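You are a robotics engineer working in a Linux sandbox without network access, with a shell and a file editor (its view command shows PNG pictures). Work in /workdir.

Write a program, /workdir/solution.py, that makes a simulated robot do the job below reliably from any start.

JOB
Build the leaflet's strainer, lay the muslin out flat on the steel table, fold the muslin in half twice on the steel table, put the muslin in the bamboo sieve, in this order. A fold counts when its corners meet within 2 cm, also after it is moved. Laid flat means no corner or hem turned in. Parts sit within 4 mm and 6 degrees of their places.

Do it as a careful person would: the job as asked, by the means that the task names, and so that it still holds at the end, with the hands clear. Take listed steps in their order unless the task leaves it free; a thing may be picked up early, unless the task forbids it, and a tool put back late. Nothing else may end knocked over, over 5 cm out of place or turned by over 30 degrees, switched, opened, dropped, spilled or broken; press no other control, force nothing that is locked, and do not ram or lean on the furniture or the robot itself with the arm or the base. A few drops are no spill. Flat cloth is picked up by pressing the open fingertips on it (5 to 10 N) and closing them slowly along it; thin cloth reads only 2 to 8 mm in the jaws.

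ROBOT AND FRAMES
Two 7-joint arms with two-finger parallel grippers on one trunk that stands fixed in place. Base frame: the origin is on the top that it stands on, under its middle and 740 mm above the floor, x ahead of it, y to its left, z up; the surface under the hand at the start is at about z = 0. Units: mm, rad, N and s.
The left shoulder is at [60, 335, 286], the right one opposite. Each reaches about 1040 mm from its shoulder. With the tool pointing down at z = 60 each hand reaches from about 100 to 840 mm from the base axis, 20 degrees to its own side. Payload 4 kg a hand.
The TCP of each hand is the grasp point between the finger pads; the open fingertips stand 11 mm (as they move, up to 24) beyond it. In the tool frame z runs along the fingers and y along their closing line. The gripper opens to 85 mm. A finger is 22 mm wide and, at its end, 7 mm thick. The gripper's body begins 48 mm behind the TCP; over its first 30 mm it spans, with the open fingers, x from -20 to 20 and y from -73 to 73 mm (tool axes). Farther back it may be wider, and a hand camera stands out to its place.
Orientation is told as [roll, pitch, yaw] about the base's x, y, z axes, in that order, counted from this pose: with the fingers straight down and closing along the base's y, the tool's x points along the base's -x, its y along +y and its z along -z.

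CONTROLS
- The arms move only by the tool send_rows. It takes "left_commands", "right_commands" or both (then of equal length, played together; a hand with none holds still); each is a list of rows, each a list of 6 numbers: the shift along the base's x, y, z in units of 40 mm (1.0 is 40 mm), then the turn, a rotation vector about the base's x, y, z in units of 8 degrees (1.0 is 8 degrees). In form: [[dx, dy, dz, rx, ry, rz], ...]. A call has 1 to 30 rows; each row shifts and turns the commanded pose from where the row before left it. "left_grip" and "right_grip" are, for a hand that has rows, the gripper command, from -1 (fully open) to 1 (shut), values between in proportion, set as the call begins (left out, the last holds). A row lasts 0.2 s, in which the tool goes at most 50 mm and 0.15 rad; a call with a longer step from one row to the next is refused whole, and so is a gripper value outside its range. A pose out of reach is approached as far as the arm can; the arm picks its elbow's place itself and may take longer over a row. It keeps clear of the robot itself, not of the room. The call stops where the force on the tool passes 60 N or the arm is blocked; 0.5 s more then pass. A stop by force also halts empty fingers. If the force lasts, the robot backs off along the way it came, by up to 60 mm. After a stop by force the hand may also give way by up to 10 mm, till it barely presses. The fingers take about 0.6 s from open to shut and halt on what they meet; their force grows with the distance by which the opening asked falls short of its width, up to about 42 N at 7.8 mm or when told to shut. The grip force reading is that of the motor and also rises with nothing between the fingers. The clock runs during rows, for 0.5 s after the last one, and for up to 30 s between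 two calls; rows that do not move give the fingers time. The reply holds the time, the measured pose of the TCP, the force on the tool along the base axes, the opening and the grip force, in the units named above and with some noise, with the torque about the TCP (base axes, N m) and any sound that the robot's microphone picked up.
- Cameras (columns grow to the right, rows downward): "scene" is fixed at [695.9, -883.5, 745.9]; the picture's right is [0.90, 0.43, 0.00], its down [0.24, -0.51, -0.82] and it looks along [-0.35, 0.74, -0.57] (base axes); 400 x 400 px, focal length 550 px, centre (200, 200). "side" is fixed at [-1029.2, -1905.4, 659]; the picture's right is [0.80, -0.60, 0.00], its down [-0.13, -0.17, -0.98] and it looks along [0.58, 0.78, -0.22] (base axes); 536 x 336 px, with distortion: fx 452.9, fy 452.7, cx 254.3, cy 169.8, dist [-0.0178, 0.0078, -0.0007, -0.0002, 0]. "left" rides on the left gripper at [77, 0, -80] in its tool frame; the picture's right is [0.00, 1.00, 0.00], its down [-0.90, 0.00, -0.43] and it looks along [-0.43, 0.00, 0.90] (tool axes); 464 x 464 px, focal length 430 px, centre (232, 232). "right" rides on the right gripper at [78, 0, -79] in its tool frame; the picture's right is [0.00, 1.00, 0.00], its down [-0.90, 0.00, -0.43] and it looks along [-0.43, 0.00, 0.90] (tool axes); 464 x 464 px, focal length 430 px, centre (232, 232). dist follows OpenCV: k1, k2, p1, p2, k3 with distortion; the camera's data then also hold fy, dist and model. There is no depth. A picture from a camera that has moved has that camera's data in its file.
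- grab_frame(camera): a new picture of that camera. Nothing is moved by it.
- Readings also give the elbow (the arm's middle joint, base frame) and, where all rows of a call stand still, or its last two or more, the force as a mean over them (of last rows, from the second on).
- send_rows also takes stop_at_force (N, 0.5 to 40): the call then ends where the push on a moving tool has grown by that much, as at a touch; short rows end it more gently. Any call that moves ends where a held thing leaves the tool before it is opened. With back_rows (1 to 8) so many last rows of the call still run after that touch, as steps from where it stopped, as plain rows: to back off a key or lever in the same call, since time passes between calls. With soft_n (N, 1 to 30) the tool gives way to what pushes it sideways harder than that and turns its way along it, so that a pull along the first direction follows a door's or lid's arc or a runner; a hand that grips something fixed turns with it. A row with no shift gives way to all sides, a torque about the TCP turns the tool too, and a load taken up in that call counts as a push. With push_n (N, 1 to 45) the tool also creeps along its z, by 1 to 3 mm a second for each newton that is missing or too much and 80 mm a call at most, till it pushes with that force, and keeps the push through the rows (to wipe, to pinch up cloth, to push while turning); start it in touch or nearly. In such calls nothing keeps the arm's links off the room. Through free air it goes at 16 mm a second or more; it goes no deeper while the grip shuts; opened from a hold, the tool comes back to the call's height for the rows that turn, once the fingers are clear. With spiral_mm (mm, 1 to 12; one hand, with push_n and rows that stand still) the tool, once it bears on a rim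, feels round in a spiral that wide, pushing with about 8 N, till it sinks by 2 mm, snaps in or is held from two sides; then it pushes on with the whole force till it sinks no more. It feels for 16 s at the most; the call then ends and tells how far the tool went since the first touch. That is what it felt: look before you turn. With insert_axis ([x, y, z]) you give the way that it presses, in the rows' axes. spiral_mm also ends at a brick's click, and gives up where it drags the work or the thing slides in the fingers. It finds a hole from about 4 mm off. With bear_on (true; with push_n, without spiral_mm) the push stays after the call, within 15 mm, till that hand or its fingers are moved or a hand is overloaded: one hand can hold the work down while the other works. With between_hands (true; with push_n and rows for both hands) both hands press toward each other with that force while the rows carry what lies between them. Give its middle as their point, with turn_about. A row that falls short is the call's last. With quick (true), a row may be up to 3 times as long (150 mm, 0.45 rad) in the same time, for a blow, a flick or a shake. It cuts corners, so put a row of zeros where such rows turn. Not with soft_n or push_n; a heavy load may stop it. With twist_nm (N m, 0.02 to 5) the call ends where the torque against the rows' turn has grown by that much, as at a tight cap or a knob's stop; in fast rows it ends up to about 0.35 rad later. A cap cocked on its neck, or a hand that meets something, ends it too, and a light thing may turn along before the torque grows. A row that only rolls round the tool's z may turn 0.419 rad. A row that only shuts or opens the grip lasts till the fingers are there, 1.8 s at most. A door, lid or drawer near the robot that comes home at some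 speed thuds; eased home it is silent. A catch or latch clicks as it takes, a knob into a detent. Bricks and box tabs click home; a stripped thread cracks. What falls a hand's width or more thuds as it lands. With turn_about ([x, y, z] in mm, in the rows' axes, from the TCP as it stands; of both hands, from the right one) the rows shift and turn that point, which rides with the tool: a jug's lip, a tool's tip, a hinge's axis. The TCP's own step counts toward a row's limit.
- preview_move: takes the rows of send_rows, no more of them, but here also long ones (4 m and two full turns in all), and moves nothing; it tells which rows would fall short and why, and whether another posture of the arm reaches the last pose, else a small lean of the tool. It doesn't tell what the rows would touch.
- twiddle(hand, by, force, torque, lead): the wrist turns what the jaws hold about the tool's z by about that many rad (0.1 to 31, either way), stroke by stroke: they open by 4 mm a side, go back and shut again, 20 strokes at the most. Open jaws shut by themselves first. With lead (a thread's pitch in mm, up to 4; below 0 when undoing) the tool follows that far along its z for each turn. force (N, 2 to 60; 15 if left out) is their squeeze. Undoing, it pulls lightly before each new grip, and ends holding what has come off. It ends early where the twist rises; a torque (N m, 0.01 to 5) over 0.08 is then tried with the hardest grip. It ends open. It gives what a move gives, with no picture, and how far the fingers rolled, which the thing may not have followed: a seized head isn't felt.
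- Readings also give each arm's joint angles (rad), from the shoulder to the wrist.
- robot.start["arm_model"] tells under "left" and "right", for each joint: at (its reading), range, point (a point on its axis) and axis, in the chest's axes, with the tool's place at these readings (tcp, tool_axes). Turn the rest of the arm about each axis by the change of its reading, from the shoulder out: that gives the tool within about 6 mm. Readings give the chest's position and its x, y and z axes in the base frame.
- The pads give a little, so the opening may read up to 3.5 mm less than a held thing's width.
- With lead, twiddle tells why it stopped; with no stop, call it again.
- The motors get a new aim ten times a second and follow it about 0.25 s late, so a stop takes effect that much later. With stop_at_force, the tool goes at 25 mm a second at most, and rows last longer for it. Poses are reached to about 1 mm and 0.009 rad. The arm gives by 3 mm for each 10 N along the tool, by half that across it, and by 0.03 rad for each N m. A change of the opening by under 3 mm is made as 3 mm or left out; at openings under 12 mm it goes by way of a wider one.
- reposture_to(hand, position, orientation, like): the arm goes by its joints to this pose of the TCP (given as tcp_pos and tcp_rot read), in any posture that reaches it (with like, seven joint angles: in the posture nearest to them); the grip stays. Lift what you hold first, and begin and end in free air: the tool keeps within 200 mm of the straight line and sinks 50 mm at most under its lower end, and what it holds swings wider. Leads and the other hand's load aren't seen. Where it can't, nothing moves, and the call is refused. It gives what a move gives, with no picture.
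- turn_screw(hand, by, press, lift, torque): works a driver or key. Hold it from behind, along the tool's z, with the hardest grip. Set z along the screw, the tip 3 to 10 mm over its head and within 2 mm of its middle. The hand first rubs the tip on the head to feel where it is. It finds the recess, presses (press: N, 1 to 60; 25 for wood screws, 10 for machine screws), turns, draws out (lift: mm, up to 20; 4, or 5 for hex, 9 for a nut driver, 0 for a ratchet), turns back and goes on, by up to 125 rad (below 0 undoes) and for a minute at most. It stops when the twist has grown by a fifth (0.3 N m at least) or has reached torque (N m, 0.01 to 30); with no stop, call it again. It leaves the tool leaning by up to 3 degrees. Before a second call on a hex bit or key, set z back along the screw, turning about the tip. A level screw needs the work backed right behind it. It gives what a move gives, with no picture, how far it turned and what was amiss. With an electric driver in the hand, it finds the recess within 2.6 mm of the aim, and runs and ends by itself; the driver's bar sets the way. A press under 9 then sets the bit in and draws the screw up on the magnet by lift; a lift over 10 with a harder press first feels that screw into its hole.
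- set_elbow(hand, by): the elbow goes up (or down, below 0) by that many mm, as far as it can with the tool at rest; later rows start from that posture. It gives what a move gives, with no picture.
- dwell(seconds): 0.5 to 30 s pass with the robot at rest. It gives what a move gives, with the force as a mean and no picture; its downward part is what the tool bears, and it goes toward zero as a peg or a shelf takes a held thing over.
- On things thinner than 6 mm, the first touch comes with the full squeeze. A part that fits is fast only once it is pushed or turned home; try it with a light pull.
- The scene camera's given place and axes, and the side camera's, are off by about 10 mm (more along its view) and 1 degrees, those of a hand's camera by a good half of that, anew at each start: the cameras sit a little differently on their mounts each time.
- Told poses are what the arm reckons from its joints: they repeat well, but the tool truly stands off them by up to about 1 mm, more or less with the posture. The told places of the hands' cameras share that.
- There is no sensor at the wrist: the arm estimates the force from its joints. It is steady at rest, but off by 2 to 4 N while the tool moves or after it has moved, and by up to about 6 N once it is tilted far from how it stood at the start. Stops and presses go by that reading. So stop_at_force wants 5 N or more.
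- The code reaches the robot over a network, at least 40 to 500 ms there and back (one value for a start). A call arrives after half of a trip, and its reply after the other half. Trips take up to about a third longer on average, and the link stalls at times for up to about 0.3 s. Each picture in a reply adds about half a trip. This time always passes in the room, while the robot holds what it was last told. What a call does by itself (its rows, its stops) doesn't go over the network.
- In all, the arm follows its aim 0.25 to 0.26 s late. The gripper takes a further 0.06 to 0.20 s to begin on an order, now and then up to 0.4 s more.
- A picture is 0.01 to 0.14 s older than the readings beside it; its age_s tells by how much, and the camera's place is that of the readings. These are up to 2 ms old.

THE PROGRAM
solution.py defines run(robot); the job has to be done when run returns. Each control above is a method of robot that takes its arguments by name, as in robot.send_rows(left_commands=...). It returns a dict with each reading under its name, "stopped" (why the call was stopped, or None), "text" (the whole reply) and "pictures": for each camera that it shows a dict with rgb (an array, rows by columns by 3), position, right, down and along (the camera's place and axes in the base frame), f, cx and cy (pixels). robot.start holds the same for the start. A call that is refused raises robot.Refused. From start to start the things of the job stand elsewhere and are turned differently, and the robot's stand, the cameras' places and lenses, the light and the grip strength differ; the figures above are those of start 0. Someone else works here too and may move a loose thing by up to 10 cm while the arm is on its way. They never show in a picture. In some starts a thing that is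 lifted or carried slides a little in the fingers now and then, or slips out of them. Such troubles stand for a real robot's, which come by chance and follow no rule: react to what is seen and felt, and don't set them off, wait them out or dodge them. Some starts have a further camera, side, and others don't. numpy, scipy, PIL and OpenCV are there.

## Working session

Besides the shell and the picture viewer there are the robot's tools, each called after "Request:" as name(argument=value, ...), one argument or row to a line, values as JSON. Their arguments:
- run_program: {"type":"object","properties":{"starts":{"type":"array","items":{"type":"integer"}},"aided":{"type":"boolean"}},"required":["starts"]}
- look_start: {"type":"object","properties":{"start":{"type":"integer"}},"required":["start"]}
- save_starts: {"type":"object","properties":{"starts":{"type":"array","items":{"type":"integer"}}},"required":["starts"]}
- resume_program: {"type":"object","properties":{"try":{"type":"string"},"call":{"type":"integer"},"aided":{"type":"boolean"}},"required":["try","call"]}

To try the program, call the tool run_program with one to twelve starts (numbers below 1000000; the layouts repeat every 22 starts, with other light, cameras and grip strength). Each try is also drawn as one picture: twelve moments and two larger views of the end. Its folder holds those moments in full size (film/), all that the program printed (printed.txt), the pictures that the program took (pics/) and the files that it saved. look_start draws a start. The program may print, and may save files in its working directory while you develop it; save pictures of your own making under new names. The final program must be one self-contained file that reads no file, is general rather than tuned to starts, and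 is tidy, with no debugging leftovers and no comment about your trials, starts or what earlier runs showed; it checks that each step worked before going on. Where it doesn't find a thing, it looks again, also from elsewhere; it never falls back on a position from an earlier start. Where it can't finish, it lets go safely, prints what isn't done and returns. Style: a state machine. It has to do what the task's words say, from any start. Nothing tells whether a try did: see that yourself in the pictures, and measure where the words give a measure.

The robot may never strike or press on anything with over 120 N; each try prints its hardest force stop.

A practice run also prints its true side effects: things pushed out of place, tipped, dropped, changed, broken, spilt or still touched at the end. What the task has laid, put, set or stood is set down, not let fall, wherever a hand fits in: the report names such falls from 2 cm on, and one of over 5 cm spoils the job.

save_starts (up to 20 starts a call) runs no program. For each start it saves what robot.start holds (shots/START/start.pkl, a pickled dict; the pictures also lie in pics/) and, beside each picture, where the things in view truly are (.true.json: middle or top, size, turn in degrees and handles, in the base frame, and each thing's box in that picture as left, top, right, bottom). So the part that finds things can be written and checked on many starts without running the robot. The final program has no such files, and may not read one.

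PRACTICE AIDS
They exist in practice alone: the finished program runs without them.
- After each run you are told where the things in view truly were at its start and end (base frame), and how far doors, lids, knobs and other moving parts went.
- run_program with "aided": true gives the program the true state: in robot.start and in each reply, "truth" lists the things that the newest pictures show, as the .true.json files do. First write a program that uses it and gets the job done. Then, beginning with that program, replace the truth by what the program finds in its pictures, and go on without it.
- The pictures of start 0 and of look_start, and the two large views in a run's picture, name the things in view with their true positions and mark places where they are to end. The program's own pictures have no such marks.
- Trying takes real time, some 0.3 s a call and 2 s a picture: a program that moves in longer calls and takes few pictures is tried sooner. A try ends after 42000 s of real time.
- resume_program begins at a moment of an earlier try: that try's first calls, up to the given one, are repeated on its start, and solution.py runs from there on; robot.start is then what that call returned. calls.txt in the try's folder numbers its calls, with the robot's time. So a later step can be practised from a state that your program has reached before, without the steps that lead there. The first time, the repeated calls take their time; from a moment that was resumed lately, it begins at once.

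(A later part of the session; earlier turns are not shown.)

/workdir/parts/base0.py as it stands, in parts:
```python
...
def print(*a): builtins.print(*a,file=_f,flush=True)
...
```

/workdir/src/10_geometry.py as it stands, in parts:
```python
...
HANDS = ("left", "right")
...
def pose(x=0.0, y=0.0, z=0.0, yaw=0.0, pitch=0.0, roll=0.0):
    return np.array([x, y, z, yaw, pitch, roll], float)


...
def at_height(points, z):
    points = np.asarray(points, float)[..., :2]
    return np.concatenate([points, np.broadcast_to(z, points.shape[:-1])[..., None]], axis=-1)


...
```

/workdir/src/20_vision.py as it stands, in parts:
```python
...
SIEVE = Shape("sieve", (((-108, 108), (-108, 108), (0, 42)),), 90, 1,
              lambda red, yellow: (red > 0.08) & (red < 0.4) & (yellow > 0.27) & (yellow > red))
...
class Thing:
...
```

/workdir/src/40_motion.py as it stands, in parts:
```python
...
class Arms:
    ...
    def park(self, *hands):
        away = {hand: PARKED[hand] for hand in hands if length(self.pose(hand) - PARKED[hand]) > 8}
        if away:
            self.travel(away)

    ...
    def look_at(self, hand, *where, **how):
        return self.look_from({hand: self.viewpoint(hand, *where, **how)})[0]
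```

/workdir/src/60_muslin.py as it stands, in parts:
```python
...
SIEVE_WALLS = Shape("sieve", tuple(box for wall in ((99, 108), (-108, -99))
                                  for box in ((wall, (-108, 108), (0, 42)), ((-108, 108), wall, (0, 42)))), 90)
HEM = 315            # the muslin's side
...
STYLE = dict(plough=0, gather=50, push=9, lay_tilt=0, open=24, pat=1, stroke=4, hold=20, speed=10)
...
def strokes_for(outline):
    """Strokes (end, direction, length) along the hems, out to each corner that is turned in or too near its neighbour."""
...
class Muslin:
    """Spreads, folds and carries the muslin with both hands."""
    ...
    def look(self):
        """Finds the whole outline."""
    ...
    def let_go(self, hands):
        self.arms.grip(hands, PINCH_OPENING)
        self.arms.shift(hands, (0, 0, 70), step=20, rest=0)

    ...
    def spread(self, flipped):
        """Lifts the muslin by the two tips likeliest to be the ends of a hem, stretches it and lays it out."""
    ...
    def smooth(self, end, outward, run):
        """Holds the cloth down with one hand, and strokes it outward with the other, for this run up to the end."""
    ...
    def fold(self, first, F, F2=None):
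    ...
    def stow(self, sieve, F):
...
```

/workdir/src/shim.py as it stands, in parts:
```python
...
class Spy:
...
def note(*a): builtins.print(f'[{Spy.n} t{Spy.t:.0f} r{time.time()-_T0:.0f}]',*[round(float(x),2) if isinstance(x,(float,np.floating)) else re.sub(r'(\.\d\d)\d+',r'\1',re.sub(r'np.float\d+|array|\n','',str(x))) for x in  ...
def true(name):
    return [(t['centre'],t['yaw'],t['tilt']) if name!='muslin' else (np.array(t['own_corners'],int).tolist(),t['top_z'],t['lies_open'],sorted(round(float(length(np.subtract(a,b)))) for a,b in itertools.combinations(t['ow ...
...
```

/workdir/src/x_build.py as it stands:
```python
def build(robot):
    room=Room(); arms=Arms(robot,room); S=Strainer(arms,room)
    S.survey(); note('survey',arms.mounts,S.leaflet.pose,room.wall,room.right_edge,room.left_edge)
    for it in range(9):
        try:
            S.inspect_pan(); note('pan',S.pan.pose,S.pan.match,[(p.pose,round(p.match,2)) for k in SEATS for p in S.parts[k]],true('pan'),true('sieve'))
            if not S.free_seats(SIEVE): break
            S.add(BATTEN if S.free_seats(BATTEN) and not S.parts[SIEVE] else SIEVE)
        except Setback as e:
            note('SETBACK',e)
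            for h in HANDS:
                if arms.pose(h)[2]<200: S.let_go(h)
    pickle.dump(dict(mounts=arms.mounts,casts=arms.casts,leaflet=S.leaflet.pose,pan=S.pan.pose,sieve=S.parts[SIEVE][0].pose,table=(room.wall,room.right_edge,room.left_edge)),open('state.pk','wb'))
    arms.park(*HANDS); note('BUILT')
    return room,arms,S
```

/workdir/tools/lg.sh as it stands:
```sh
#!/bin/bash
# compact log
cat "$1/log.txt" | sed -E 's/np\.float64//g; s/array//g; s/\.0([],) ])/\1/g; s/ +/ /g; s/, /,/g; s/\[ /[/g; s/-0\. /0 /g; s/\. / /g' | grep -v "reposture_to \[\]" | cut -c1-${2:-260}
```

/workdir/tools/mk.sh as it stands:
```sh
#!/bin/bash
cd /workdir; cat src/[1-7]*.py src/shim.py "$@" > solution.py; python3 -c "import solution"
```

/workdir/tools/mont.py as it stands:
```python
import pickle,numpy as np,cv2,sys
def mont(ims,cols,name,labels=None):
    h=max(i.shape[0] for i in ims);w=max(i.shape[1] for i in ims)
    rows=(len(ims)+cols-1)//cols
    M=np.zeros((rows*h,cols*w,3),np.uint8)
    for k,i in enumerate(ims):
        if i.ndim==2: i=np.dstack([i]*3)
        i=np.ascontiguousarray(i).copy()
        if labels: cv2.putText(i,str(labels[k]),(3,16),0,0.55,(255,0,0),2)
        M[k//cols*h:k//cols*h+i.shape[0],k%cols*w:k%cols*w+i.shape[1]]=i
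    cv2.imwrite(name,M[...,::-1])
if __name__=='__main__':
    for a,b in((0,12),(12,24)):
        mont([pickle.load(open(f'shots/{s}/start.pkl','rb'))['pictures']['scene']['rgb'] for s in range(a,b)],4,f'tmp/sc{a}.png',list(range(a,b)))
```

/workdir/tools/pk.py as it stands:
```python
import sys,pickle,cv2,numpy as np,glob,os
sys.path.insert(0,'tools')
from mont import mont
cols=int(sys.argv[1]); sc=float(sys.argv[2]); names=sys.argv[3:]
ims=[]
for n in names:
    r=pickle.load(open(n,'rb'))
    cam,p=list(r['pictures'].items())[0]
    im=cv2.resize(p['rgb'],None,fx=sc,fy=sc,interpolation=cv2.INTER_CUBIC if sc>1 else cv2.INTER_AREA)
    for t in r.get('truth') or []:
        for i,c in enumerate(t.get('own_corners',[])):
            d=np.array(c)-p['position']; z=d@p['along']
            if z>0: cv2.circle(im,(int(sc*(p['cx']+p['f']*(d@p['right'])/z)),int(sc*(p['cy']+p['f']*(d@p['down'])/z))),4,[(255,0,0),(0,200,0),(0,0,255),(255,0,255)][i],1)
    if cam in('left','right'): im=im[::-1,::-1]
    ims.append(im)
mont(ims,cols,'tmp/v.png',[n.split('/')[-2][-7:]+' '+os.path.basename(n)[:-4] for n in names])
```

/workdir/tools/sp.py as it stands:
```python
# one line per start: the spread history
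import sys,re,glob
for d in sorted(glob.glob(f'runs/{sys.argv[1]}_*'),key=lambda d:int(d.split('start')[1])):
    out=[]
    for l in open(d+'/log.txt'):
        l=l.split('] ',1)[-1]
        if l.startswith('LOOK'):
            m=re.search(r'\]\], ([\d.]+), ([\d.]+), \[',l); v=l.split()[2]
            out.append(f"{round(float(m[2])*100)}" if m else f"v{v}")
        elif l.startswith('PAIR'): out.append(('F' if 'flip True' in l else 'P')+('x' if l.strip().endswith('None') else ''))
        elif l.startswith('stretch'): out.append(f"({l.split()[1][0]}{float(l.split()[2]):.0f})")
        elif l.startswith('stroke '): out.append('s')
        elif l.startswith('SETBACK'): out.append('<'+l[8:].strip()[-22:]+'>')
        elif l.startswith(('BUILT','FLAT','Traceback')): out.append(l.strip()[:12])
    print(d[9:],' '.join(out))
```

```bash
cd /workdir; cat > tmp/r_full.py <<'E'
def flaw(o): return np.maximum(o.dents-8,0).sum()+np.maximum(HEM-10-o.sides,0).sum()
def run(robot):
  try:
    rng=np.random.default_rng(int(abs(sum(robot.start['left_tcp_pos']))*10+robot.start['pictures']['left']['rgb'].sum()%1000))
    pick=lambda *a:a[rng.integers(len(a))]
    room,arms,S=build(Spy(robot))
    sieve=S.parts[SIEVE][0]; room.things=[S.leaflet,S.pan,Thing(SIEVE_WALLS,sieve.pose)]
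    if sieve.pose[2]<40: return
    M=Muslin(arms,room); flat=turned=False; STYLE['snap']=1; lays=passes=stale=0; before=None; best=0
    STYLE.update(first=pick(0,0,1,9),lay_tilt=pick(0,20)); note('STYLE',STYLE)
    for it in range(16):
        try:
            o=M.look(); share=o.area/HEM**2
            if share>0.92 and not list(strokes_for(o)): flat=True; break
            if it==15: break
            if not passes and lays:
                stale=0 if share>best+0.03 else stale+1; best=share
                if stale: M.doubt=1.5
            square=share>(0.74 if turned and lays>1 else 0.86)
            if square and passes<4 and (passes<2 or flaw(o)<before-6):
                before=flaw(o); passes+=1; STYLE.update(plough=pick(0,18),stroke=pick(4,0)); note('PASS',STYLE['plough'],STYLE['stroke'])
                for end,u,run_ in strokes_for(o):
                    try: M.smooth(end,u,run_)
                    except Setback as e: note('SETBACK',e)
            else:
                flip=bool(lays==STYLE['first'] or passes and share>0.86 or stale>2)
                M.spread(flip); turned=flip; passes=0; lays+=1
                if flip: stale=0; best=0
        except Setback as e:
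            note('SETBACK',e)
            if min(arms.pose(h)[2] for h in HANDS)<70: M.let_go(HANDS)
    note('FLAT',flat,it); print('FLAT',flat,it)
    if not flat: return
    F1=dict(side=pick(15,24),bite=26,opening=34,roll=2,short=15,z=6,tilt=pick(25,10),slack=1,drag=8,open=48)
    F2=dict(side=pick(18,24),bite=29,opening=36,roll=3,short=15,z=9,tilt=pick(25,10),slack=1,drag=12,open=48)
    M.fold(True,F1,F2); M.look(); M.fold(False,F2); M.look()
    M.stow(sieve,dict(side=20,inset=10,opening=40,roll=4,z=8,tilt=0,slack=3,open=26))
    arms.park('left'); arms.look_at('right',at_height(sieve.pose,90),370,[270],[0]); note('END',true('muslin')); arms.park(*HANDS)
  except Exception as e: note(traceback.format_exc()); print('EXC',e)
E
sed -i "s/elif l.startswith('stroke '): out.append('s')/elif l.startswith('stroke '): out[-1]+='s'\n        elif l.startswith('PASS'): out.append('S'+'.'.join(l.split()[1:]))/" tools/sp.py
cat > tools/fo.sh <<'E'
#!/bin/bash
for d in "$@"; do grep -q FOLD $d/log.txt || continue; echo $d; tools/lg.sh $d 1200 | sed -n '/FLAT/,$p' | sed -E "s/ t[0-9]+ r[0-9]+\]/]/; s/\{'(right|left)': \(\[.*//; s/\{'side': ([0-9]+).*'tilt': ([0-9]+).*/side \1 tilt \2/; s/^(\[[0-9]+\] LOOK [^(]*)\(.*/\1/; s/'//g; s/\[\(\[\[.*\]\],/ /; s/(left|right): //g; s/Traceback.*\^ //" | grep -v "FLAT\|END\|\] down\|rel d" | cut -c1-200 | sed -E 's/^\[[0-9]+\] ([a-z])/ | \1/' | tr -d '\n' | sed -E 's/(\[[0-9]+\] (FOLD|STOW))/\n\1/g'; echo; done
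E
tools/mk.sh src/x_build.py tmp/r_full.py
```

```text
(no output)
```

Request:
run_program(
  starts=[35,36,37,38,39,40,41,42,43,44,45,47],
  aided=true,
)

```text
start 35: the program ran to its end; ended at 529 s after 200 calls; force stops 0; side effects: none; picture: runs/038_start35/film.png
truly, at the start (base frame, mm): sieve batten middle [452.0, 262.0, 13.0], turned -89.0 degrees; sieve batten middle [556.0, 225.0, 13.0], turned -65.0 degrees; bamboo sieve middle [273.0, 264.0, 21.0], turned 12.0 degrees; muslin middle [288.0, 19.0, 16.0], its own corners [[396.0, 32.0, 4.0], [325.0, 86.0, 1.0], [246.0, -22.0, 12.0], [278.0, -93.0, 1.0]], 23% lying open; steel table top [320.0, -4.0, 0.0], turned 90.0 degrees; bamboo sieve top [273.0, 264.0, 4.0], turned -168.0 degrees; strainer leaflet middle [607.0, -159.0, 133.0], turned -96.0 degrees; light switch rocker middle [735.0, 200.0, 453.0], turned to 7.0 degrees (shut -7.0, open 7.0); blue syrup pan middle [340.0, -320.0, 38.0], turned 0.0 degrees
truly, at the end (base frame, mm): sieve batten middle [452.0, 262.0, 13.0], turned -89.0 degrees; sieve batten middle [556.0, 225.0, 13.0], turned -65.0 degrees; bamboo sieve middle [273.0, 264.0, 21.0], turned 12.0 degrees; muslin middle [288.0, 19.0, 16.0], its own corners [[396.0, 32.0, 4.0], [325.0, 86.0, 1.0], [246.0, -22.0, 12.0], [278.0, -93.0, 1.0]], 23% lying open; steel table top [320.0, -4.0, 0.0], turned 90.0 degrees; bamboo sieve top [273.0, 264.0, 4.0], turned -168.0 degrees; blue syrup pan middle [340.0, -320.0, 38.0], turned 0.0 degrees; strainer leaflet middle [607.0, -159.0, 133.0], turned -96.0 degrees; light switch rocker middle [735.0, 200.0, 453.0], turned to 7.0 degrees (shut -7.0, open 7.0)
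truly, parts that move: light switch rocker turns from -7 (shut) to 7 (open) degrees: 7 at the start, 7 to 7 on the way, 7 at the end

start 36: the program ran to its end; ended at 875 s after 346 calls; force stops 0; side effects: none; picture: runs/038_start36/film.png
truly, at the start (base frame, mm): sieve batten middle [436.0, 286.0, 13.0], turned -112.0 degrees; sieve batten middle [594.0, 298.0, 13.0], turned 58.0 degrees; bamboo sieve middle [229.0, 214.0, 21.0], turned -89.0 degrees; muslin middle [296.0, -33.0, 15.0], its own corners [[411.0, -34.0, 1.0], [353.0, 38.0, 2.0], [229.0, -60.0, 5.0], [232.0, -128.0, 1.0]], 23% lying open; steel table top [320.0, -4.0, 0.0], turned 90.0 degrees; bamboo sieve top [229.0, 214.0, 4.0], turned 91.0 degrees; strainer leaflet middle [590.0, -178.0, 133.0], turned -91.0 degrees; blue syrup pan middle [340.0, -320.0, 38.0], turned 0.0 degrees; light switch rocker middle [735.0, 200.0, 453.0], turned to 7.0 degrees (shut -7.0, open 7.0)
truly, at the end (base frame, mm): sieve batten middle [341.0, -375.0, 79.0], turned -180.0 degrees; sieve batten middle [341.0, -265.0, 79.0], turned 0.0 degrees; bamboo sieve middle [339.0, -319.0, 104.0], turned -90.0 degrees; muslin middle [338.0, -315.0, 92.0], its own corners [[421.0, -264.0, 88.0], [401.0, -245.0, 89.0], [389.0, -248.0, 88.0], [400.0, -240.0, 100.0]], 25% lying open; bamboo sieve top [339.0, -319.0, 87.0], turned -180.0 degrees; blue syrup pan middle [340.0, -320.0, 38.0], turned 0.0 degrees; strainer leaflet middle [590.0, -178.0, 133.0], turned -91.0 degrees; light switch rocker middle [735.0, 200.0, 453.0], turned to 7.0 degrees (shut -7.0, open 7.0)
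truly, parts that move: light switch rocker turns from -7 (shut) to 7 (open) degrees: 7 at the start, 7 to 7 on the way, 7 at the end
FLAT True 7

start 37: the program ran to its end; ended at 811 s after 369 calls; force stops 0; side effects: none; picture: runs/038_start37/film.png
truly, at the start (base frame, mm): sieve batten middle [442.0, 260.0, 13.0], turned -86.0 degrees; sieve batten middle [590.0, 158.0, 13.0], turned -50.0 degrees; bamboo sieve middle [269.0, 189.0, 21.0], turned 75.0 degrees; muslin middle [382.0, -80.0, 14.0], its own corners [[494.0, -103.0, 1.0], [461.0, -7.0, 1.0], [313.0, -92.0, 1.0], [300.0, -174.0, 1.0]], 26% lying open; steel table top [320.0, -54.0, 0.0], turned 90.0 degrees; bamboo sieve top [269.0, 189.0, 4.0], turned -105.0 degrees; strainer leaflet middle [610.0, -188.0, 133.0], turned -90.0 degrees; light switch rocker middle [734.0, 150.0, 453.0], turned to 7.0 degrees (shut -7.0, open 7.0); blue syrup pan middle [340.0, -370.0, 38.0], turned 0.0 degrees
truly, at the end (base frame, mm): sieve batten middle [340.0, -424.0, 79.0], turned 0.0 degrees; sieve batten middle [342.0, -315.0, 79.0], turned 0.0 degrees; bamboo sieve middle [340.0, -370.0, 104.0], turned 90.0 degrees; muslin middle [340.0, -369.0, 91.0], its own corners [[419.0, -303.0, 91.0], [408.0, -303.0, 98.0], [391.0, -288.0, 89.0], [414.0, -284.0, 94.0]], 27% lying open; steel table top [320.0, -54.0, 0.0], turned 90.0 degrees; bamboo sieve top [340.0, -370.0, 87.0], turned -180.0 degrees; blue syrup pan middle [340.0, -370.0, 38.0], turned 0.0 degrees; strainer leaflet middle [610.0, -188.0, 133.0], turned -90.0 degrees
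truly, parts that move: light switch rocker turns from -7 (shut) to 7 (open) degrees: 7 at the start, 7 to 7 on the way, 7 at the end
FLAT True 8

start 38: the program ran to its end; ended at 1092 s after 410 calls; force stops 0; side effects: none; picture: runs/038_start38/film.png
truly, at the start (base frame, mm): sieve batten middle [442.0, 219.0, 13.0], turned -84.0 degrees; sieve batten middle [590.0, 238.0, 13.0], turned -44.0 degrees; bamboo sieve middle [245.0, 278.0, 21.0], turned 6.0 degrees; muslin middle [298.0, -41.0, 14.0], its own corners [[413.0, -60.0, 3.0], [362.0, 12.0, 2.0], [226.0, -43.0, 1.0], [212.0, -122.0, 1.0]], 23% lying open; steel table top [320.0, -4.0, 0.0], turned 90.0 degrees; bamboo sieve top [245.0, 278.0, 4.0], turned -174.0 degrees; strainer leaflet middle [613.0, -194.0, 133.0], turned -93.0 degrees; blue syrup pan middle [340.0, -320.0, 38.0], turned 0.0 degrees
truly, at the end (base frame, mm): sieve batten middle [340.0, -374.0, 79.0], turned 0.0 degrees; sieve batten middle [340.0, -264.0, 79.0], turned 0.0 degrees; bamboo sieve middle [341.0, -318.0, 104.0], turned 0.0 degrees; muslin middle [377.0, 151.0, 2.0], its own corners [[167.0, 93.0, 1.0], [343.0, 336.0, 1.0], [538.0, 218.0, 24.0], [393.0, -27.0, 15.0]], 86% lying open; steel table top [320.0, -4.0, 0.0], turned 90.0 degrees; bamboo sieve top [341.0, -318.0, 87.0], turned -180.0 degrees
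FLAT False 15

start 39: the program ran to its end; ended at 1125 s after 413 calls; force stops 0; side effects: none; picture: runs/038_start39/film.png
truly, at the start (base frame, mm): sieve batten middle [459.0, 315.0, 13.0], turned -89.0 degrees; sieve batten middle [530.0, 196.0, 13.0], turned 91.0 degrees; bamboo sieve middle [251.0, 209.0, 21.0], turned -94.0 degrees; muslin middle [312.0, -73.0, 16.0], its own corners [[433.0, -80.0, 6.0], [370.0, -16.0, 1.0], [218.0, -80.0, 1.0], [323.0, -198.0, 1.0]], 25% lying open; steel table top [320.0, -4.0, 0.0], turned 90.0 degrees; bamboo sieve top [251.0, 209.0, 4.0], turned 86.0 degrees; strainer leaflet middle [593.0, -169.0, 133.0], turned -86.0 degrees; blue syrup pan middle [340.0, -320.0, 38.0], turned 0.0 degrees; light switch rocker middle [735.0, 200.0, 453.0], turned to 7.0 degrees (shut -7.0, open 7.0)
truly, at the end (base frame, mm): sieve batten middle [340.0, -265.0, 79.0], turned 0.0 degrees; sieve batten middle [341.0, -375.0, 79.0], turned -180.0 degrees; bamboo sieve middle [340.0, -319.0, 104.0], turned -90.0 degrees; muslin middle [314.0, 144.0, 2.0], its own corners [[109.0, 86.0, 11.0], [364.0, -46.0, 16.0], [527.0, 202.0, 1.0], [259.0, 323.0, 16.0]], 96% lying open; steel table top [320.0, -4.0, 0.0], turned 90.0 degrees; bamboo sieve top [340.0, -319.0, 87.0], turned -180.0 degrees; light switch rocker middle [735.0, 200.0, 453.0], turned to 7.0 degrees (shut -7.0, open 7.0); strainer leaflet middle [593.0, -169.0, 133.0], turned -86.0 degrees
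truly, parts that move: light switch rocker turns from -7 (shut) to 7 (open) degrees: 7 at the start, 7 to 7 on the way, 7 at the end
FLAT False 15

start 40: the program ran to its end; ended at 1124 s after 480 calls; force stops 0; side effects: none; picture: runs/038_start40/film.png
truly, at the start (base frame, mm): sieve batten middle [399.0, 202.0, 13.0], turned -76.0 degrees; sieve batten middle [537.0, 227.0, 13.0], turned -94.0 degrees; bamboo sieve middle [209.0, 152.0, 21.0], turned 5.0 degrees; muslin middle [268.0, -90.0, 17.0], its own corners [[367.0, -131.0, 3.0], [345.0, -59.0, 1.0], [178.0, -75.0, 1.0], [214.0, -183.0, 1.0]], 23% lying open; steel table top [320.0, -55.0, 0.0], turned 90.0 degrees; bamboo sieve top [209.0, 152.0, 4.0], turned -175.0 degrees; strainer leaflet middle [598.0, -168.0, 133.0], turned -94.0 degrees; light switch rocker middle [735.0, 150.0, 453.0], turned to 7.0 degrees (shut -7.0, open 7.0); blue syrup pan middle [340.0, -370.0, 38.0], turned 0.0 degrees
truly, at the end (base frame, mm): sieve batten middle [339.0, -425.0, 79.0], turned 0.0 degrees; sieve batten middle [339.0, -316.0, 79.0], turned -180.0 degrees; bamboo sieve middle [340.0, -368.0, 104.0], turned 0.0 degrees; muslin middle [373.0, 172.0, 2.0], its own corners [[438.0, -34.0, 1.0], [181.0, 127.0, 7.0], [307.0, 337.0, 20.0], [536.0, 196.0, 17.0]], 85% lying open; steel table top [320.0, -55.0, 0.0], turned 90.0 degrees; bamboo sieve top [340.0, -368.0, 87.0], turned -180.0 degrees; light switch rocker middle [735.0, 150.0, 453.0], turned to 7.0 degrees (shut -7.0, open 7.0); strainer leaflet middle [599.0, -168.0, 133.0], turned -95.0 degrees
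truly, parts that move: light switch rocker turns from -7 (shut) to 7 (open) degrees: 7 at the start, 7 to 7 on the way, 7 at the end
FLAT False 15

start 41: the program ran to its end; ended at 820 s after 329 calls; force stops 0; side effects: none; picture: runs/038_start41/film.png
truly, at the start (base frame, mm): sieve batten middle [437.0, 232.0, 13.0], turned -98.0 degrees; sieve batten middle [608.0, 234.0, 13.0], turned -107.0 degrees; bamboo sieve middle [257.0, 243.0, 21.0], turned -105.0 degrees; muslin middle [359.0, 0.0, 13.0], its own corners [[474.0, -48.0, 1.0], [431.0, 47.0, 1.0], [294.0, 5.0, 7.0], [302.0, -107.0, 1.0]], 28% lying open; steel table top [320.0, -4.0, 0.0], turned 90.0 degrees; bamboo sieve top [257.0, 243.0, 4.0], turned 75.0 degrees; strainer leaflet middle [587.0, -141.0, 133.0], turned -87.0 degrees; light switch rocker middle [735.0, 200.0, 453.0], turned to 7.0 degrees (shut -7.0, open 7.0); blue syrup pan middle [340.0, -320.0, 38.0], turned 0.0 degrees
truly, at the end (base frame, mm): sieve batten middle [341.0, -375.0, 79.0], turned 0.0 degrees; sieve batten middle [341.0, -266.0, 79.0], turned -179.0 degrees; bamboo sieve middle [340.0, -321.0, 104.0], turned -89.0 degrees; muslin middle [340.0, -323.0, 92.0], its own corners [[255.0, -394.0, 90.0], [260.0, -383.0, 108.0], [268.0, -384.0, 97.0], [280.0, -371.0, 91.0]], 26% lying open; steel table top [320.0, -4.0, 0.0], turned 90.0 degrees; bamboo sieve top [340.0, -321.0, 87.0], turned -179.0 degrees; blue syrup pan middle [340.0, -321.0, 38.0], turned 0.0 degrees; strainer leaflet middle [587.0, -141.0, 133.0], turned -87.0 degrees; light switch rocker middle [735.0, 200.0, 453.0], turned to 7.0 degrees (shut -7.0, open 7.0)
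truly, parts that move: light switch rocker turns from -7 (shut) to 7 (open) degrees: 7 at the start, 7 to 7 on the way, 7 at the end
FLAT True 7

start 42: the program ran to its end; ended at 703 s after 305 calls; force stops 0; side effects: none; picture: runs/038_start42/film.png
truly, at the start (base frame, mm): sieve batten middle [379.0, 173.0, 13.0], turned -89.0 degrees; sieve batten middle [500.0, 260.0, 13.0], turned -119.0 degrees; bamboo sieve middle [156.0, 148.0, 21.0], turned 91.0 degrees; muslin middle [295.0, -52.0, 15.0], its own corners [[404.0, -29.0, 12.0], [305.0, 64.0, 10.0], [294.0, -114.0, 29.0], [330.0, -192.0, 1.0]], 24% lying open; strainer leaflet middle [538.0, -112.0, 133.0], turned -87.0 degrees; light switch rocker middle [684.0, 150.0, 453.0], turned to 7.0 degrees (shut -7.0, open 7.0); blue syrup pan middle [290.0, -370.0, 38.0], turned 0.0 degrees
truly, at the end (base frame, mm): sieve batten middle [291.0, -425.0, 79.0], turned 0.0 degrees; sieve batten middle [291.0, -316.0, 79.0], turned -180.0 degrees; bamboo sieve middle [291.0, -370.0, 104.0], turned 90.0 degrees; muslin middle [294.0, -365.0, 92.0], its own corners [[202.0, -444.0, 88.0], [243.0, -410.0, 107.0], [222.0, -423.0, 88.0], [226.0, -426.0, 93.0]], 27% lying open; steel table top [270.0, -54.0, 0.0], turned 90.0 degrees; bamboo sieve top [291.0, -370.0, 87.0], turned 180.0 degrees; blue syrup pan middle [290.0, -370.0, 38.0], turned 0.0 degrees; light switch rocker middle [684.0, 150.0, 453.0], turned to 7.0 degrees (shut -7.0, open 7.0); strainer leaflet middle [538.0, -112.0, 133.0], turned -87.0 degrees
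truly, parts that move: light switch rocker turns from -7 (shut) to 7 (open) degrees: 7 at the start, 7 to 7 on the way, 7 at the end
FLAT True 7

start 43: the program ran to its end; ended at 951 s after 403 calls; force stops 0; side effects: none; picture: runs/038_start43/film.png
truly, at the start (base frame, mm): sieve batten middle [617.0, 275.0, 13.0], turned -107.0 degrees; sieve batten middle [465.0, 232.0, 13.0], turned -97.0 degrees; bamboo sieve middle [263.0, 221.0, 21.0], turned 10.0 degrees; muslin middle [279.0, -47.0, 15.0], its own corners [[398.0, -53.0, 1.0], [326.0, 3.0, 2.0], [189.0, -74.0, 1.0], [226.0, -156.0, 1.0]], 25% lying open; steel table top [320.0, -4.0, 0.0], turned 90.0 degrees; bamboo sieve top [263.0, 221.0, 4.0], turned -170.0 degrees; light switch rocker middle [735.0, 200.0, 453.0], turned to 7.0 degrees (shut -7.0, open 7.0); strainer leaflet middle [619.0, -98.0, 133.0], turned -88.0 degrees; blue syrup pan middle [340.0, -320.0, 38.0], turned 0.0 degrees
truly, at the end (base frame, mm): sieve batten middle [341.0, -264.0, 79.0], turned 180.0 degrees; sieve batten middle [341.0, -374.0, 79.0], turned 0.0 degrees; bamboo sieve middle [339.0, -318.0, 104.0], turned 0.0 degrees; muslin middle [343.0, -315.0, 92.0], its own corners [[416.0, -238.0, 97.0], [406.0, -243.0, 90.0], [412.0, -250.0, 99.0], [411.0, -239.0, 111.0]], 25% lying open; steel table top [320.0, -4.0, 0.0], turned 90.0 degrees; bamboo sieve top [339.0, -318.0, 87.0], turned -180.0 degrees; blue syrup pan middle [340.0, -320.0, 38.0], turned 0.0 degrees; light switch rocker middle [735.0, 200.0, 453.0], turned to 7.0 degrees (shut -7.0, open 7.0)
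truly, parts that move: light switch rocker turns from -7 (shut) to 7 (open) degrees: 7 at the start, 7 to 7 on the way, 7 at the end
FLAT True 7

start 44: the program ran to its end; ended at 651 s after 260 calls; force stops 0; side effects: muslin on the floor; picture: runs/038_start44/film.png
truly, at the start (base frame, mm): sieve batten middle [520.0, 203.0, 13.0], turned -94.0 degrees; sieve batten middle [342.0, 234.0, 13.0], turned -103.0 degrees; bamboo sieve middle [162.0, 147.0, 21.0], turned 3.0 degrees; muslin middle [270.0, -79.0, 14.0], its own corners [[385.0, -82.0, 1.0], [323.0, -18.0, 2.0], [193.0, -106.0, 1.0], [182.0, -171.0, 1.0]], 24% lying open; steel table top [320.0, -54.0, 0.0], turned 90.0 degrees; bamboo sieve top [162.0, 147.0, 4.0], turned -177.0 degrees; strainer leaflet middle [612.0, -175.0, 133.0], turned -95.0 degrees; blue syrup pan middle [340.0, -370.0, 38.0], turned 0.0 degrees; light switch rocker middle [734.0, 150.0, 453.0], turned to 7.0 degrees (shut -7.0, open 7.0)
truly, at the end (base frame, mm): sieve batten middle [340.0, -315.0, 79.0], turned 0.0 degrees; sieve batten middle [340.0, -425.0, 79.0], turned 180.0 degrees; bamboo sieve middle [340.0, -370.0, 104.0], turned 0.0 degrees; muslin middle [235.0, 456.0, -729.0], its own corners [[113.0, 415.0, -739.0], [230.0, 401.0, -739.0], [372.0, 428.0, -734.0], [191.0, 548.0, -739.0]], 26% lying open; steel table top [320.0, -54.0, 0.0], turned 90.0 degrees; bamboo sieve top [340.0, -370.0, 87.0], turned -180.0 degrees; light switch rocker middle [734.0, 150.0, 453.0], turned to 7.0 degrees (shut -7.0, open 7.0); strainer leaflet middle [612.0, -175.0, 133.0], turned -95.0 degrees
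truly, parts that move: light switch rocker turns from -7 (shut) to 7 (open) degrees: 7 at the start, 7 to 7 on the way, 7 at the end
EXC it found no way there; nothing moved

start 45: the program ran to its end; ended at 409 s after 231 calls; force stops 0; side effects: none; picture: runs/038_start45/film.png
truly, at the start (base frame, mm): sieve batten middle [402.0, 360.0, 13.0], turned -88.0 degrees; sieve batten middle [502.0, 361.0, 13.0], turned -74.0 degrees; bamboo sieve middle [261.0, 332.0, 21.0], turned 0.0 degrees; muslin middle [304.0, 47.0, 17.0], its own corners [[406.0, 7.0, 1.0], [360.0, 85.0, 2.0], [201.0, 85.0, 1.0], [269.0, -52.0, 1.0]], 20% lying open; steel table top [270.0, 45.0, 0.0], turned 90.0 degrees; bamboo sieve top [261.0, 332.0, 4.0], turned -180.0 degrees; strainer leaflet middle [545.0, -37.0, 133.0], turned -93.0 degrees; light switch rocker middle [685.0, 250.0, 453.0], turned to 7.0 degrees (shut -7.0, open 7.0); blue syrup pan middle [290.0, -270.0, 38.0], turned 0.0 degrees
truly, at the end (base frame, mm): sieve batten middle [382.0, 359.0, 13.0], turned -89.0 degrees; sieve batten middle [502.0, 361.0, 13.0], turned -74.0 degrees; bamboo sieve middle [259.0, 332.0, 21.0], turned 0.0 degrees; muslin middle [304.0, 47.0, 17.0], its own corners [[406.0, 7.0, 1.0], [360.0, 85.0, 2.0], [201.0, 85.0, 1.0], [269.0, -52.0, 1.0]], 20% lying open; steel table top [270.0, 45.0, 0.0], turned 90.0 degrees; bamboo sieve top [259.0, 332.0, 4.0], turned -180.0 degrees; light switch rocker middle [685.0, 250.0, 453.0], turned to 7.0 degrees (shut -7.0, open 7.0); blue syrup pan middle [290.0, -270.0, 38.0], turned 0.0 degrees
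truly, parts that move: light switch rocker turns from -7 (shut) to 7 (open) degrees: 7 at the start, 7 to 7 on the way, 7 at the end

start 47: the program ran to its end; ended at 483 s after 208 calls; force stops 0; side effects: none; picture: runs/038_start47/film.png
truly, at the start (base frame, mm): sieve batten middle [441.0, 201.0, 13.0], turned -97.0 degrees; sieve batten middle [594.0, 263.0, 13.0], turned -97.0 degrees; bamboo sieve middle [253.0, 229.0, 21.0], turned 81.0 degrees; muslin middle [241.0, -55.0, 17.0], its own corners [[346.0, -100.0, 1.0], [317.0, -1.0, 1.0], [139.0, -34.0, 1.0], [206.0, -158.0, 1.0]], 23% lying open; steel table top [320.0, -54.0, 0.0], turned 90.0 degrees; bamboo sieve top [253.0, 229.0, 4.0], turned -99.0 degrees; strainer leaflet middle [590.0, -122.0, 133.0], turned -89.0 degrees; blue syrup pan middle [340.0, -370.0, 38.0], turned 0.0 degrees; light switch rocker middle [734.0, 150.0, 453.0], turned to 7.0 degrees (shut -7.0, open 7.0)
truly, at the end (base frame, mm): sieve batten middle [339.0, -424.0, 79.0], turned 0.0 degrees; sieve batten middle [341.0, -314.0, 79.0], turned 180.0 degrees; bamboo sieve middle [340.0, -368.0, 104.0], turned 90.0 degrees; muslin middle [377.0, 175.0, 3.0], its own corners [[470.0, 322.0, 5.0], [561.0, 129.0, 7.0], [315.0, -30.0, 1.0], [218.0, 185.0, 1.0]], 78% lying open; steel table top [320.0, -54.0, 0.0], turned 90.0 degrees; bamboo sieve top [340.0, -368.0, 87.0], turned 180.0 degrees; light switch rocker middle [734.0, 150.0, 453.0], turned to 7.0 degrees (shut -7.0, open 7.0); strainer leaflet middle [590.0, -122.0, 133.0], turned -89.0 degrees
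truly, parts that move: light switch rocker turns from -7 (shut) to 7 (open) degrees: 7 at the start, 7 to 7 on the way, 7 at the end
EXC it found no way there; nothing moved
```

```bash
cd /workdir; python3 tools/sp.py 038; tools/fo.sh runs/038*
```

```text
start35 <en is not where it was> <en is not where it was> <en is not where it was> <en is not where it was> <en is not where it was> <en is not where it was> <en is not where it was> <en is not where it was> <en is not where it was> BUILT
start36 BUILT 23 P (T242) 71 F (T236) 81 S0.0sssss 95 S0.4ss 95 F (F284) 92 S0.4ss <muslin is out of reach> <muslin is out of reach>ssss 94 S0.0ssss 96 FLAT True 7 49 25
start37 BUILT 26 F (T229) 73 P (T271) 96 S18.0ssssss 95 S0.0ssss 96 S0.4ss 95 F (T271) 83 S0.0sssss 97 S18.0sssss 98 FLAT True 8 51 27
start38 BUILT 23 P <s now the measured one> 19 Px Px Px Px Px P <ot between the fingers> 18 Px Px Px Px Px Px Px Px P (T122) 43 P (T170) 53 P (T131) 61 P (T240) 86 S0.0sssssss 90 S0.0 <muslin is out of reach>ssss 91 S0.0sssss 93 S0.0ssss 94 F (F281) 85 S18.0sssss 88 S0.4sss 95 S0.0ss 96 F (F283) 86 FLAT False 1
start39 BUILT 25 Fx F (T263) 44 P <s now the measured one> 24 P (T259) 33 P (F286) 56 P (T252) 92 S0.0ssssss 94 S18.0ssss 95 F (T266) 84 S18.4sssss 94 S0.4ssss 93 F (F285) 84 S0.0sssss 96 S0.0ss 96 F (T271) 84 S18.0sssss 96 FLAT False 1
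start40 <ot between the fingers> BUILT 23 F (T190) 55 P (F277) 95 S0.0ssss 96 S0.4ssss 93 F (T235) 81 S18.0sssss 92 S0.0ssss 95 F (F286) 86 S0.0sssss 97 S18.4ss 96 F (T271) 83 S18.4sssss 86 S0.0sssss 96 S18.0ssss 96 F (T272) 85 FLAT False 1
start41 <en is not where it was> BUILT 28 F (T266) 86 P (T280) 96 S18.0ss 96 S0.4ss 94 F (F282) 94 S18.0ssss 97 S18.4ss 97 FLAT True 7 49 24
start42 BUILT 24 P (T247) 77 P (T274) 95 S18.0ssss 96 S0.0ss 96 F (T269) 84 S18.0sssss 97 S18.0ss 97 FLAT True 7 49 27
start43 <ve is not where it was> <ve is not where it was> BUILT 25 F (T202) 70 P (F278) 95 S18.0ssssss 96 S18.4ssss 96 F (T249) 86 S18.0ssssss 94 S0.4sssss 94 FLAT True 7 48 25
start44 BUILT 24 F (T262) 88 S0.4ssss 95 S0.4ss 96 F (F281) 85 S18.4ssss 92 S0.0ss 92 F <ot between the fingers> 91 F <s now the measured one> Traceback (m
start45 <s now the measured one> <ot between the fingers> <thing above the batten> <thing above the batten> <thing above the batten> <thing above the batten> <thing above the batten> <thing above the batten> <thing above the batten> BUILT
start47 <ot between the fingers> BUILT 23 P (T257) 55 F (T271) 81 S0.4ssssss Traceback (m
runs/038_start36

[274] FOLD 0.3 1.28 side 24 tilt 25 | near hems {(3.10),(2.20)} | rel b l0(-9,20,1) r1(-7,14,16) | pinched [1.9,1.9] | far hems {(-4.29),(-0.39)} | up  17,0.49,[13,24,293,300,305,313])] | rel o l0(-4,21,17) l3(11,30,1) r1(21,14,1) r2(19,27,1)[301] LOOK 6 0.48 [306.7 155.8 317.3 154.2] [1.6 6.9 6.2 4 ] [371.2 130.5] [
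[301] FOLD 0.94 0.94 side 24 tilt 10 | near hems {(-0.79),(-1.69)} | rel b l0(-4,1,17) l3(-14,16,1) | pinched [2.9,2.4] | far hems {(6.50),(11.30)} | up  31,0.25,[10,22,26,26,35,36])] | rel o l0(32,11,11) l1(2,27,1) l2(12,25,1) l3(-3,16,19)[329] LOOK 6 0.23 [152.7 152.1 150.1 157.7] [2.2 10.6 7.6 5.6] [424 61.6] [
[329] STOW 1.79 side 20 tilt 0 | near hems {(-0.19),(-2.29)} | pinched [3.5,4] | hanging  332,0.06,[21,22,31,71,76,86])] | up  107,0.25,[12,12,18,28,34,36])]
runs/038_start37

[308] FOLD 0.57 1.36 side 15 tilt 25 | near hems {(-3.19),(-1.99)} | rel b l3(-7,8,15) r0(-9,21,4) | pinched [1.6,2] | far hems {(-9.39),(-6.09)} | up  16,0.51,[13,15,301,301,309,310])] | rel o l2(15,18,3) l3(25,9,11) r0(11,17,16) r1(13,16,3)[328] LOOK 2 0.49 [305.7 160.6 311.4 160.4] [14.8 11.5 4.1 5.1] [318.7 66.8] [
[328] FOLD 1.02 1.02 side 18 tilt 25 | near hems {(5.50),(5.65)} | rel b r0(-9,1,16) r1(-8,3,3) | pinched [2.8,1.2] | far hems {(6.20),(-4.44)} | up  18,0.27,[9,14,15,135,136,142])] | rel o r0(22,3,10) r2(28,-7,1) r3(26,8,4)[349] LOOK 2 0.25 [161.3 152.7 173.3 151.7] [5.6 1.9 1.6 5.4] [369.4 123.7] [
[349] STOW 0.93 side 20 tilt 0 | near hems {(3.70),(4.90)} | pinched [8,2] | hanging  326,0.06,[19,23,31,40,46,55])] | up  114,0.27,[13,20,20,24,24,32])]
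runs/038_start41

[268] FOLD 1.36 3.27 side 24 tilt 25 | near hems {(1.30),(-1.09)} | rel b r0(-12,19,2) l1(-4,25,14) | pinched [2,2] | far hems {(-4.59),(-8.34)} | up  28,0.49,[16,25,297,300,307,311])] | rel o r0(21,18,28) r3(14,16,14) l1(32,19,1) l2(10,30,8)[289] LOOK 2 0.48 [315.4 161.2 319.1 137.9] [1 3.6 10.8 1 ] [186.2 197.1] [
[289] FOLD 2.06 2.06 side 24 tilt 10 | near hems {(-1.09),(0.10)} | rel b l1(0,25,1) l2(-11,4,8) | pinched [2.9,9.2] | far hems {(1.55),None} | up  28,0.24,[12,15,22,135,136,142])] | rel o l0(3,28,15) l1(-1,21,28) l3(1,20,6)[311] LOOK 2 0.24 [146 155.5 163.1 156.5] [2.3 10.6 4.6 11.9] [140.4 132.5] [
[311] STOW 3.75 side 20 tilt 0 | near hems {(3.10),(4.00)} | pinched [8.8,5.2] | hanging  328,0.07,[15,15,19,24,27,33])] | up  113,0.26,[14,18,19,22,29,34])]
runs/038_start42

[245] FOLD 0.39 1.94 side 15 tilt 25 | near hems {(1.30),(-4.39)} | rel b l0(-6,14,10) r3(-4,9,2) | pinched [2,5.9] | far hems {(-6.09),(-0.39)} | up  17,0.49,[14,22,284,286,297,299])] | rel o l0(25,7,16) l1(8,4,1) r2(22,19,5) r3(25,6,8)[265] LOOK 2 0.48 [308.1 147.3 312.4 157.9] [10.1 7.6 1.4 4.3] [235.8 -52.4] [
[265] FOLD 3.92 3.92 side 18 tilt 25 | near hems {(1.60),(3.10)} | rel b r0(-3,19,16) r1(0,3,1) | pinched [2.3,7.4] | far hems {(-0.39),None} | up  28,0.27,[10,23,30,32,33,53])] | rel o r0(47,25,1) r1(5,-4,16) r2(24,18,1) r3(16,23,5)[286] LOOK 2 0.25 [161.5 160.1 155.2 159.6] [2.6 6.3 6.3 10.3] [153.9 -67.6] [
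[286] STOW 0.38 side 20 tilt 0 | near hems {(2.20),(0.10)} | pinched [2.7,2.7] | hanging  335,0.07,[8,27,28,41,46,53])] | up  114,0.27,[7,27,29,30,31,57])]
runs/038_start43

[342] FOLD 0.13 0.84 side 24 tilt 10 | near hems {(-5.59),(5.50)} | rel b l3(0,6,26) r0(-11,25,1) | pinched [1.7,1.7] | far hems {(-0.99),(-0.99)} | up  15,0.48,[4,33,294,296,310,311])] | rel o l2(7,30,8) l3(33,12,1) r0(1,26,14) r1(5,25,13)[362] LOOK 2 0.47 [309.1 156.6 310.3 146.5] [7 12.2 1.2 5.5] [355.6 230.6] [
[362] FOLD 0.7 0.7 side 18 tilt 25 | near hems {(-6.49),(0.40)} | rel b l2(-22,-11,8) l3(-5,17,1) | pinched [2,2] | far hems {(0.20),(3.50)} | up  32,0.25,[4,38,39,130,153,156])] | rel o l0(20,6,12) l1(18,5,9) l3(-17,16,19)[384] LOOK 2 0.23 [154.5 157.2 159.5 145.8] [3.7 10.3 10.2 2.6] [407.9 182.6] [
[384] STOW 1.79 side 20 tilt 0 | near hems {(-0.79),(-4.69)} | pinched [3.6,2.3] | hanging  326,0.06,[12,13,19,19,26,30])] | up  114,0.25,[13,13,13,15,16,22])]
```

```bash
cd /workdir; tools/lg.sh runs/038_start35 230 | head -12; echo ----; tools/lg.sh runs/038_start45 260 | head -24; echo ----;  tools/lg.sh runs/038_start44 330 | tail -14; echo ---; tools/lg.sh runs/038_start47 1500 | tail -3
```

```text
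[18 t43 r85] survey {'left': ([-3.3,0.7,0.7,0.7,0.1,-0.4]),'right': ([7.3,7.5,-7 ,-0.4,-0.3,0.3])} [512 -149 0 -6 26 0.] 731 -455 451.0
[24 t75 r105] panfit [343.1 -321.2 0 -0.2 0 0 ] 1.96 0.72
[24 t75 r105] pan [343.1 -321.2 0 -0.2 0 0 ] 0.72 [] [([340,-320,38],0,0)] [([452,262,13],-89,0),([556,225,13],-65,0),([273,264,21],12,0)]
[35 t101 r130] examine [189.6 183.8 140 143.3] [([452,262,13],-89,0),([556,225,13],-65,0)]
[37 t107 r134] close up 0.71 0.99
[37 t107 r134] SETBACK the batten is not where it was
[44 t127 r150] panfit [342.9 -321 0 -0.2 0 0 ] 1.97 0.68
[44 t127 r150] pan [342.9 -321 0 -0.2 0 0 ] 0.68 [] [([340,-320,38],0,0)] [([452,262,13],-89,0),([556,225,13],-65,0),([273,264,21],12,0)]
[55 t153 r169] examine [191.8 183.8 138.2 143.3] [([452,262,13],-89,0),([556,225,13],-65,0)]
[57 t158 r173] close up 0.7 1.0
[57 t158 r173] SETBACK the batten is not where it was
[64 t179 r189] panfit [343.3 -320.9 0 -0.3 0 0 ] 1.96 0.75
----
[21 t50 r92] survey {'left': ([1 ,3.7,-0.3,0.1,0.7,0.3]),'right': ([3.4,-12.9,-1.8,-0.7,0.1,-1 ])} [449 -32 0 -3 26 0.] 680 -404 499.0
[28 t80 r114] panfit [290 -269 0 0 0 0.] 2 0.87
[28 t80 r114] pan [290 -269 0 0 0 0.] 0.87 [] [([290,-270,38],0,0)] [([402,360,13],-88,0),([502,361,13],-74,0),([261,332,21],0,0)]
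[39 t98 r137] examine [132.5 104.9 100.7 98.6] [([402,360,13],-88,0),([502,361,13],-74,0)]
[41 t102 r139] close up 0.69 1.0
[45 t108 r144] ! send_rows ['stopped in row 4 (left hand): the held thing left the tool; the commanded pose is now the measured one']
[45 t108 r144] SETBACK stopped in row 4 (left hand): the held thing left the tool; the commanded pose is now the measured one
[52 t120 r153] panfit [290.1 -268.8 0 0.1 0 0 ] 2 0.88
[52 t120 r153] pan [290.1 -268.8 0 0.1 0 0 ] 0.88 [] [([290,-270,38],0,0)] [([397,359,13],-89,0),([502,361,13],-74,0),([261,332,21],0,0)]
[63 t137 r170] examine [98.1 112.2 93.7 105.3] [([397,359,13],-89,0),([502,361,13],-74,0)]
[63 t137 r170] tip over ((1.84),'left',([0.,0.,40.,0.,0.,0.]),([599.2,309 ,36.1,270 ,0 ,46 ]))
[65 t140 r173] close up 0.75 0.85
[68 t145 r177] SETBACK the batten is not between the fingers
[75 t157 r189] panfit [290 -269.1 0 0.1 0 0 ] 2 0.89
[75 t157 r189] pan [290 -269.1 0 0.1 0 0 ] 0.89 [] [([290,-270,38],0,0)] [([382,359,13],-89,0),([502,361,13],-74,0),([259,332,21],0,0)]
[86 t175 r206] examine [161.2 127.8 132.9 96.3] [([382,359,13],-89,0),([502,361,13],-74,0)]
[88 t178 r208] close up 0.69 0.99
[90 t181 r210] SETBACK the fingers met something above the batten
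[97 t192 r219] panfit [289.7 -269 0 0 0 0 ] 2 0.88
[97 t192 r219] pan [289.7 -269 0 0 0 0 ] 0.88 [] [([290,-270,38],0,0)] [([382,359,13],-89,0),([502,361,13],-74,0),([259,332,21],0,0)]
[108 t210 r238] examine [171.7 134.5 139.3 97.2] [([382,359,13],-89,0),([502,361,13],-74,0)]
[110 t213 r241] close up 0.69 0.99
[112 t216 r243] SETBACK the fingers met something above the batten
[120 t231 r255] panfit [290.1 -268.9 0 0.1 0 0 ] 2 0.88
----
[217 t555 r1340] stroke 0.06 right [510.1 51 25 340.4 -6 0 ] [0.1 0.1 1.7 0.1 -0.1 0 ] [3 -0.8 0.8] [-2.1 2.4 21.4]
[223 t573 r1392] stroke 0.05 left [557.2 176.4 24.7 160.4 0 6 ] [-0.4 0.1 1.3 0.1 -0.1 -0.2] [0.9 -0.6 -0.2] [1 -2.1 19.2]
[233 t585 r1409] LOOK 6 0.91 [279.7 310.4 309 306.3] [0.8 4.1 5.4 5.4] [402.2 158.6] [([[511,-3,1],[595,248,9],[310,345,15],[207,62,1]],16,0.92,[265,301,301,311,402,430])]
[233 t585 r1410] PAIR 0.7 [503.9 -21.7] 100.52 [593.7 248 ] 97.59 flip True cost 0.29 {'right': ([161.2,108.1,30 ,195 ,0 ,0 ]),'left': ([295.7,330.3,32.5,105 ,-12 ,6 ])}
[237 t602 r1488] pinched [4,2]
[238 t603 r1496] ! send_rows ['stopped in row 3 (right hand): the held thing left the tool; the commanded pose is now the measured one']
[241 t608 r1523] SETBACK the muslin is not between the fingers
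[250 t618 r1533] LOOK 6 0.9 [279.9 316.7 315.4 297 ] [20.2 24.7 5.5 10.2] [431.3 168.2] [([[532,35,15],[605,257,1],[329,346,15],[246,57,1]],31,0.91,[234,287,290,301,371,411])]
[250 t618 r1534] PAIR 0.97 [324.8 345.1] 102.77 [249.5 57.1] 102.72 flip True cost 0.24 {'left': ([552.1,194.1,31 ,195 ,-6 ,0 ]),'right': ([417.8,-38.4,31 ,285 ,6 ,0 ])}
[255 t638 r1617] pinched [1.5,2.4]
[258 t646 r1671] ! send_rows ['stopped in row 5 (right hand): the held thing left the tool; the commanded pose is now the measured one']
[258 t646 r1671] SETBACK stopped in row 5 (right hand): the held thing left the tool; the commanded pose is now the measured one
[259 t650 r1687] ! send_rows ['right hand out of reach,approached as far as the arm can: row 19 (row 19: joint 6 at its end (1 is at the shoulder); short by 12 mm and 0.07 rad)']
[259 t650 r1687] Traceback (most recent call last): File "solution.py",line 1590,in run o=M.look(); share=o.area/HEM**2 File "solution.py",line 1327,in look views += self.glance(np.clip(place,(230,-90),(420,170))) ~~~~~~~~~~~^^^^^^^^^^^^^^^^^^^^^^^^^^^^^^^^^^^^^^^^ File "solution.py",line 1319,in glance return self.arms.look_fro
---
[202 t476 r1097] stroke 0.33 left [186.8 91.7 25 237.8 6 0 ] [-0.7 0.7 -1.5 0.3 -0.2 -0.1] [-1.3 1.7 1.5] [0.8 -4.4 20.5]
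[207 t483 r1109] ! send_rows ['right hand out of reach,approached as far as the arm can: row 3 (row 3: joint 6 at its end (1 is at the shoulder); short by 16 mm and 0.01 rad)']
```

```bash
cd /workdir; ls runs/038_start45/p0[3-9]*.pkl | tr '\n' ' ' | sed 's/runs.038_start45.//g'; tools/lg.sh runs/038_start44 330 | grep -E "stretch|laid" | tail -2; python3 tools/pk.py 4 0.85 runs/038_start45/p037.pkl runs/038_start45/p039.pkl runs/038_start45/p041.pkl runs/038_start45/p061.pkl runs/038_start45/p063.pkl runs/038_start45/p065.pkl runs/038_start45/p086.pkl runs/038_start45/p088.pkl
```

```text
p030.pkl p031.pkl p033.pkl p034.pkl p037.pkl p039.pkl p041.pkl p050.pkl p052.pkl p054.pkl p055.pkl p057.pkl p058.pkl p061.pkl p063.pkl p065.pkl p073.pkl p075.pkl p077.pkl p078.pkl p080.pkl p081.pkl p084.pkl p086.pkl p088.pkl p095.pkl p097.pkl p099.pkl [183 t455 r995] stretch False 281.16 [1.5,2]
[184 t460 r1041] laid [1.5,2]
```

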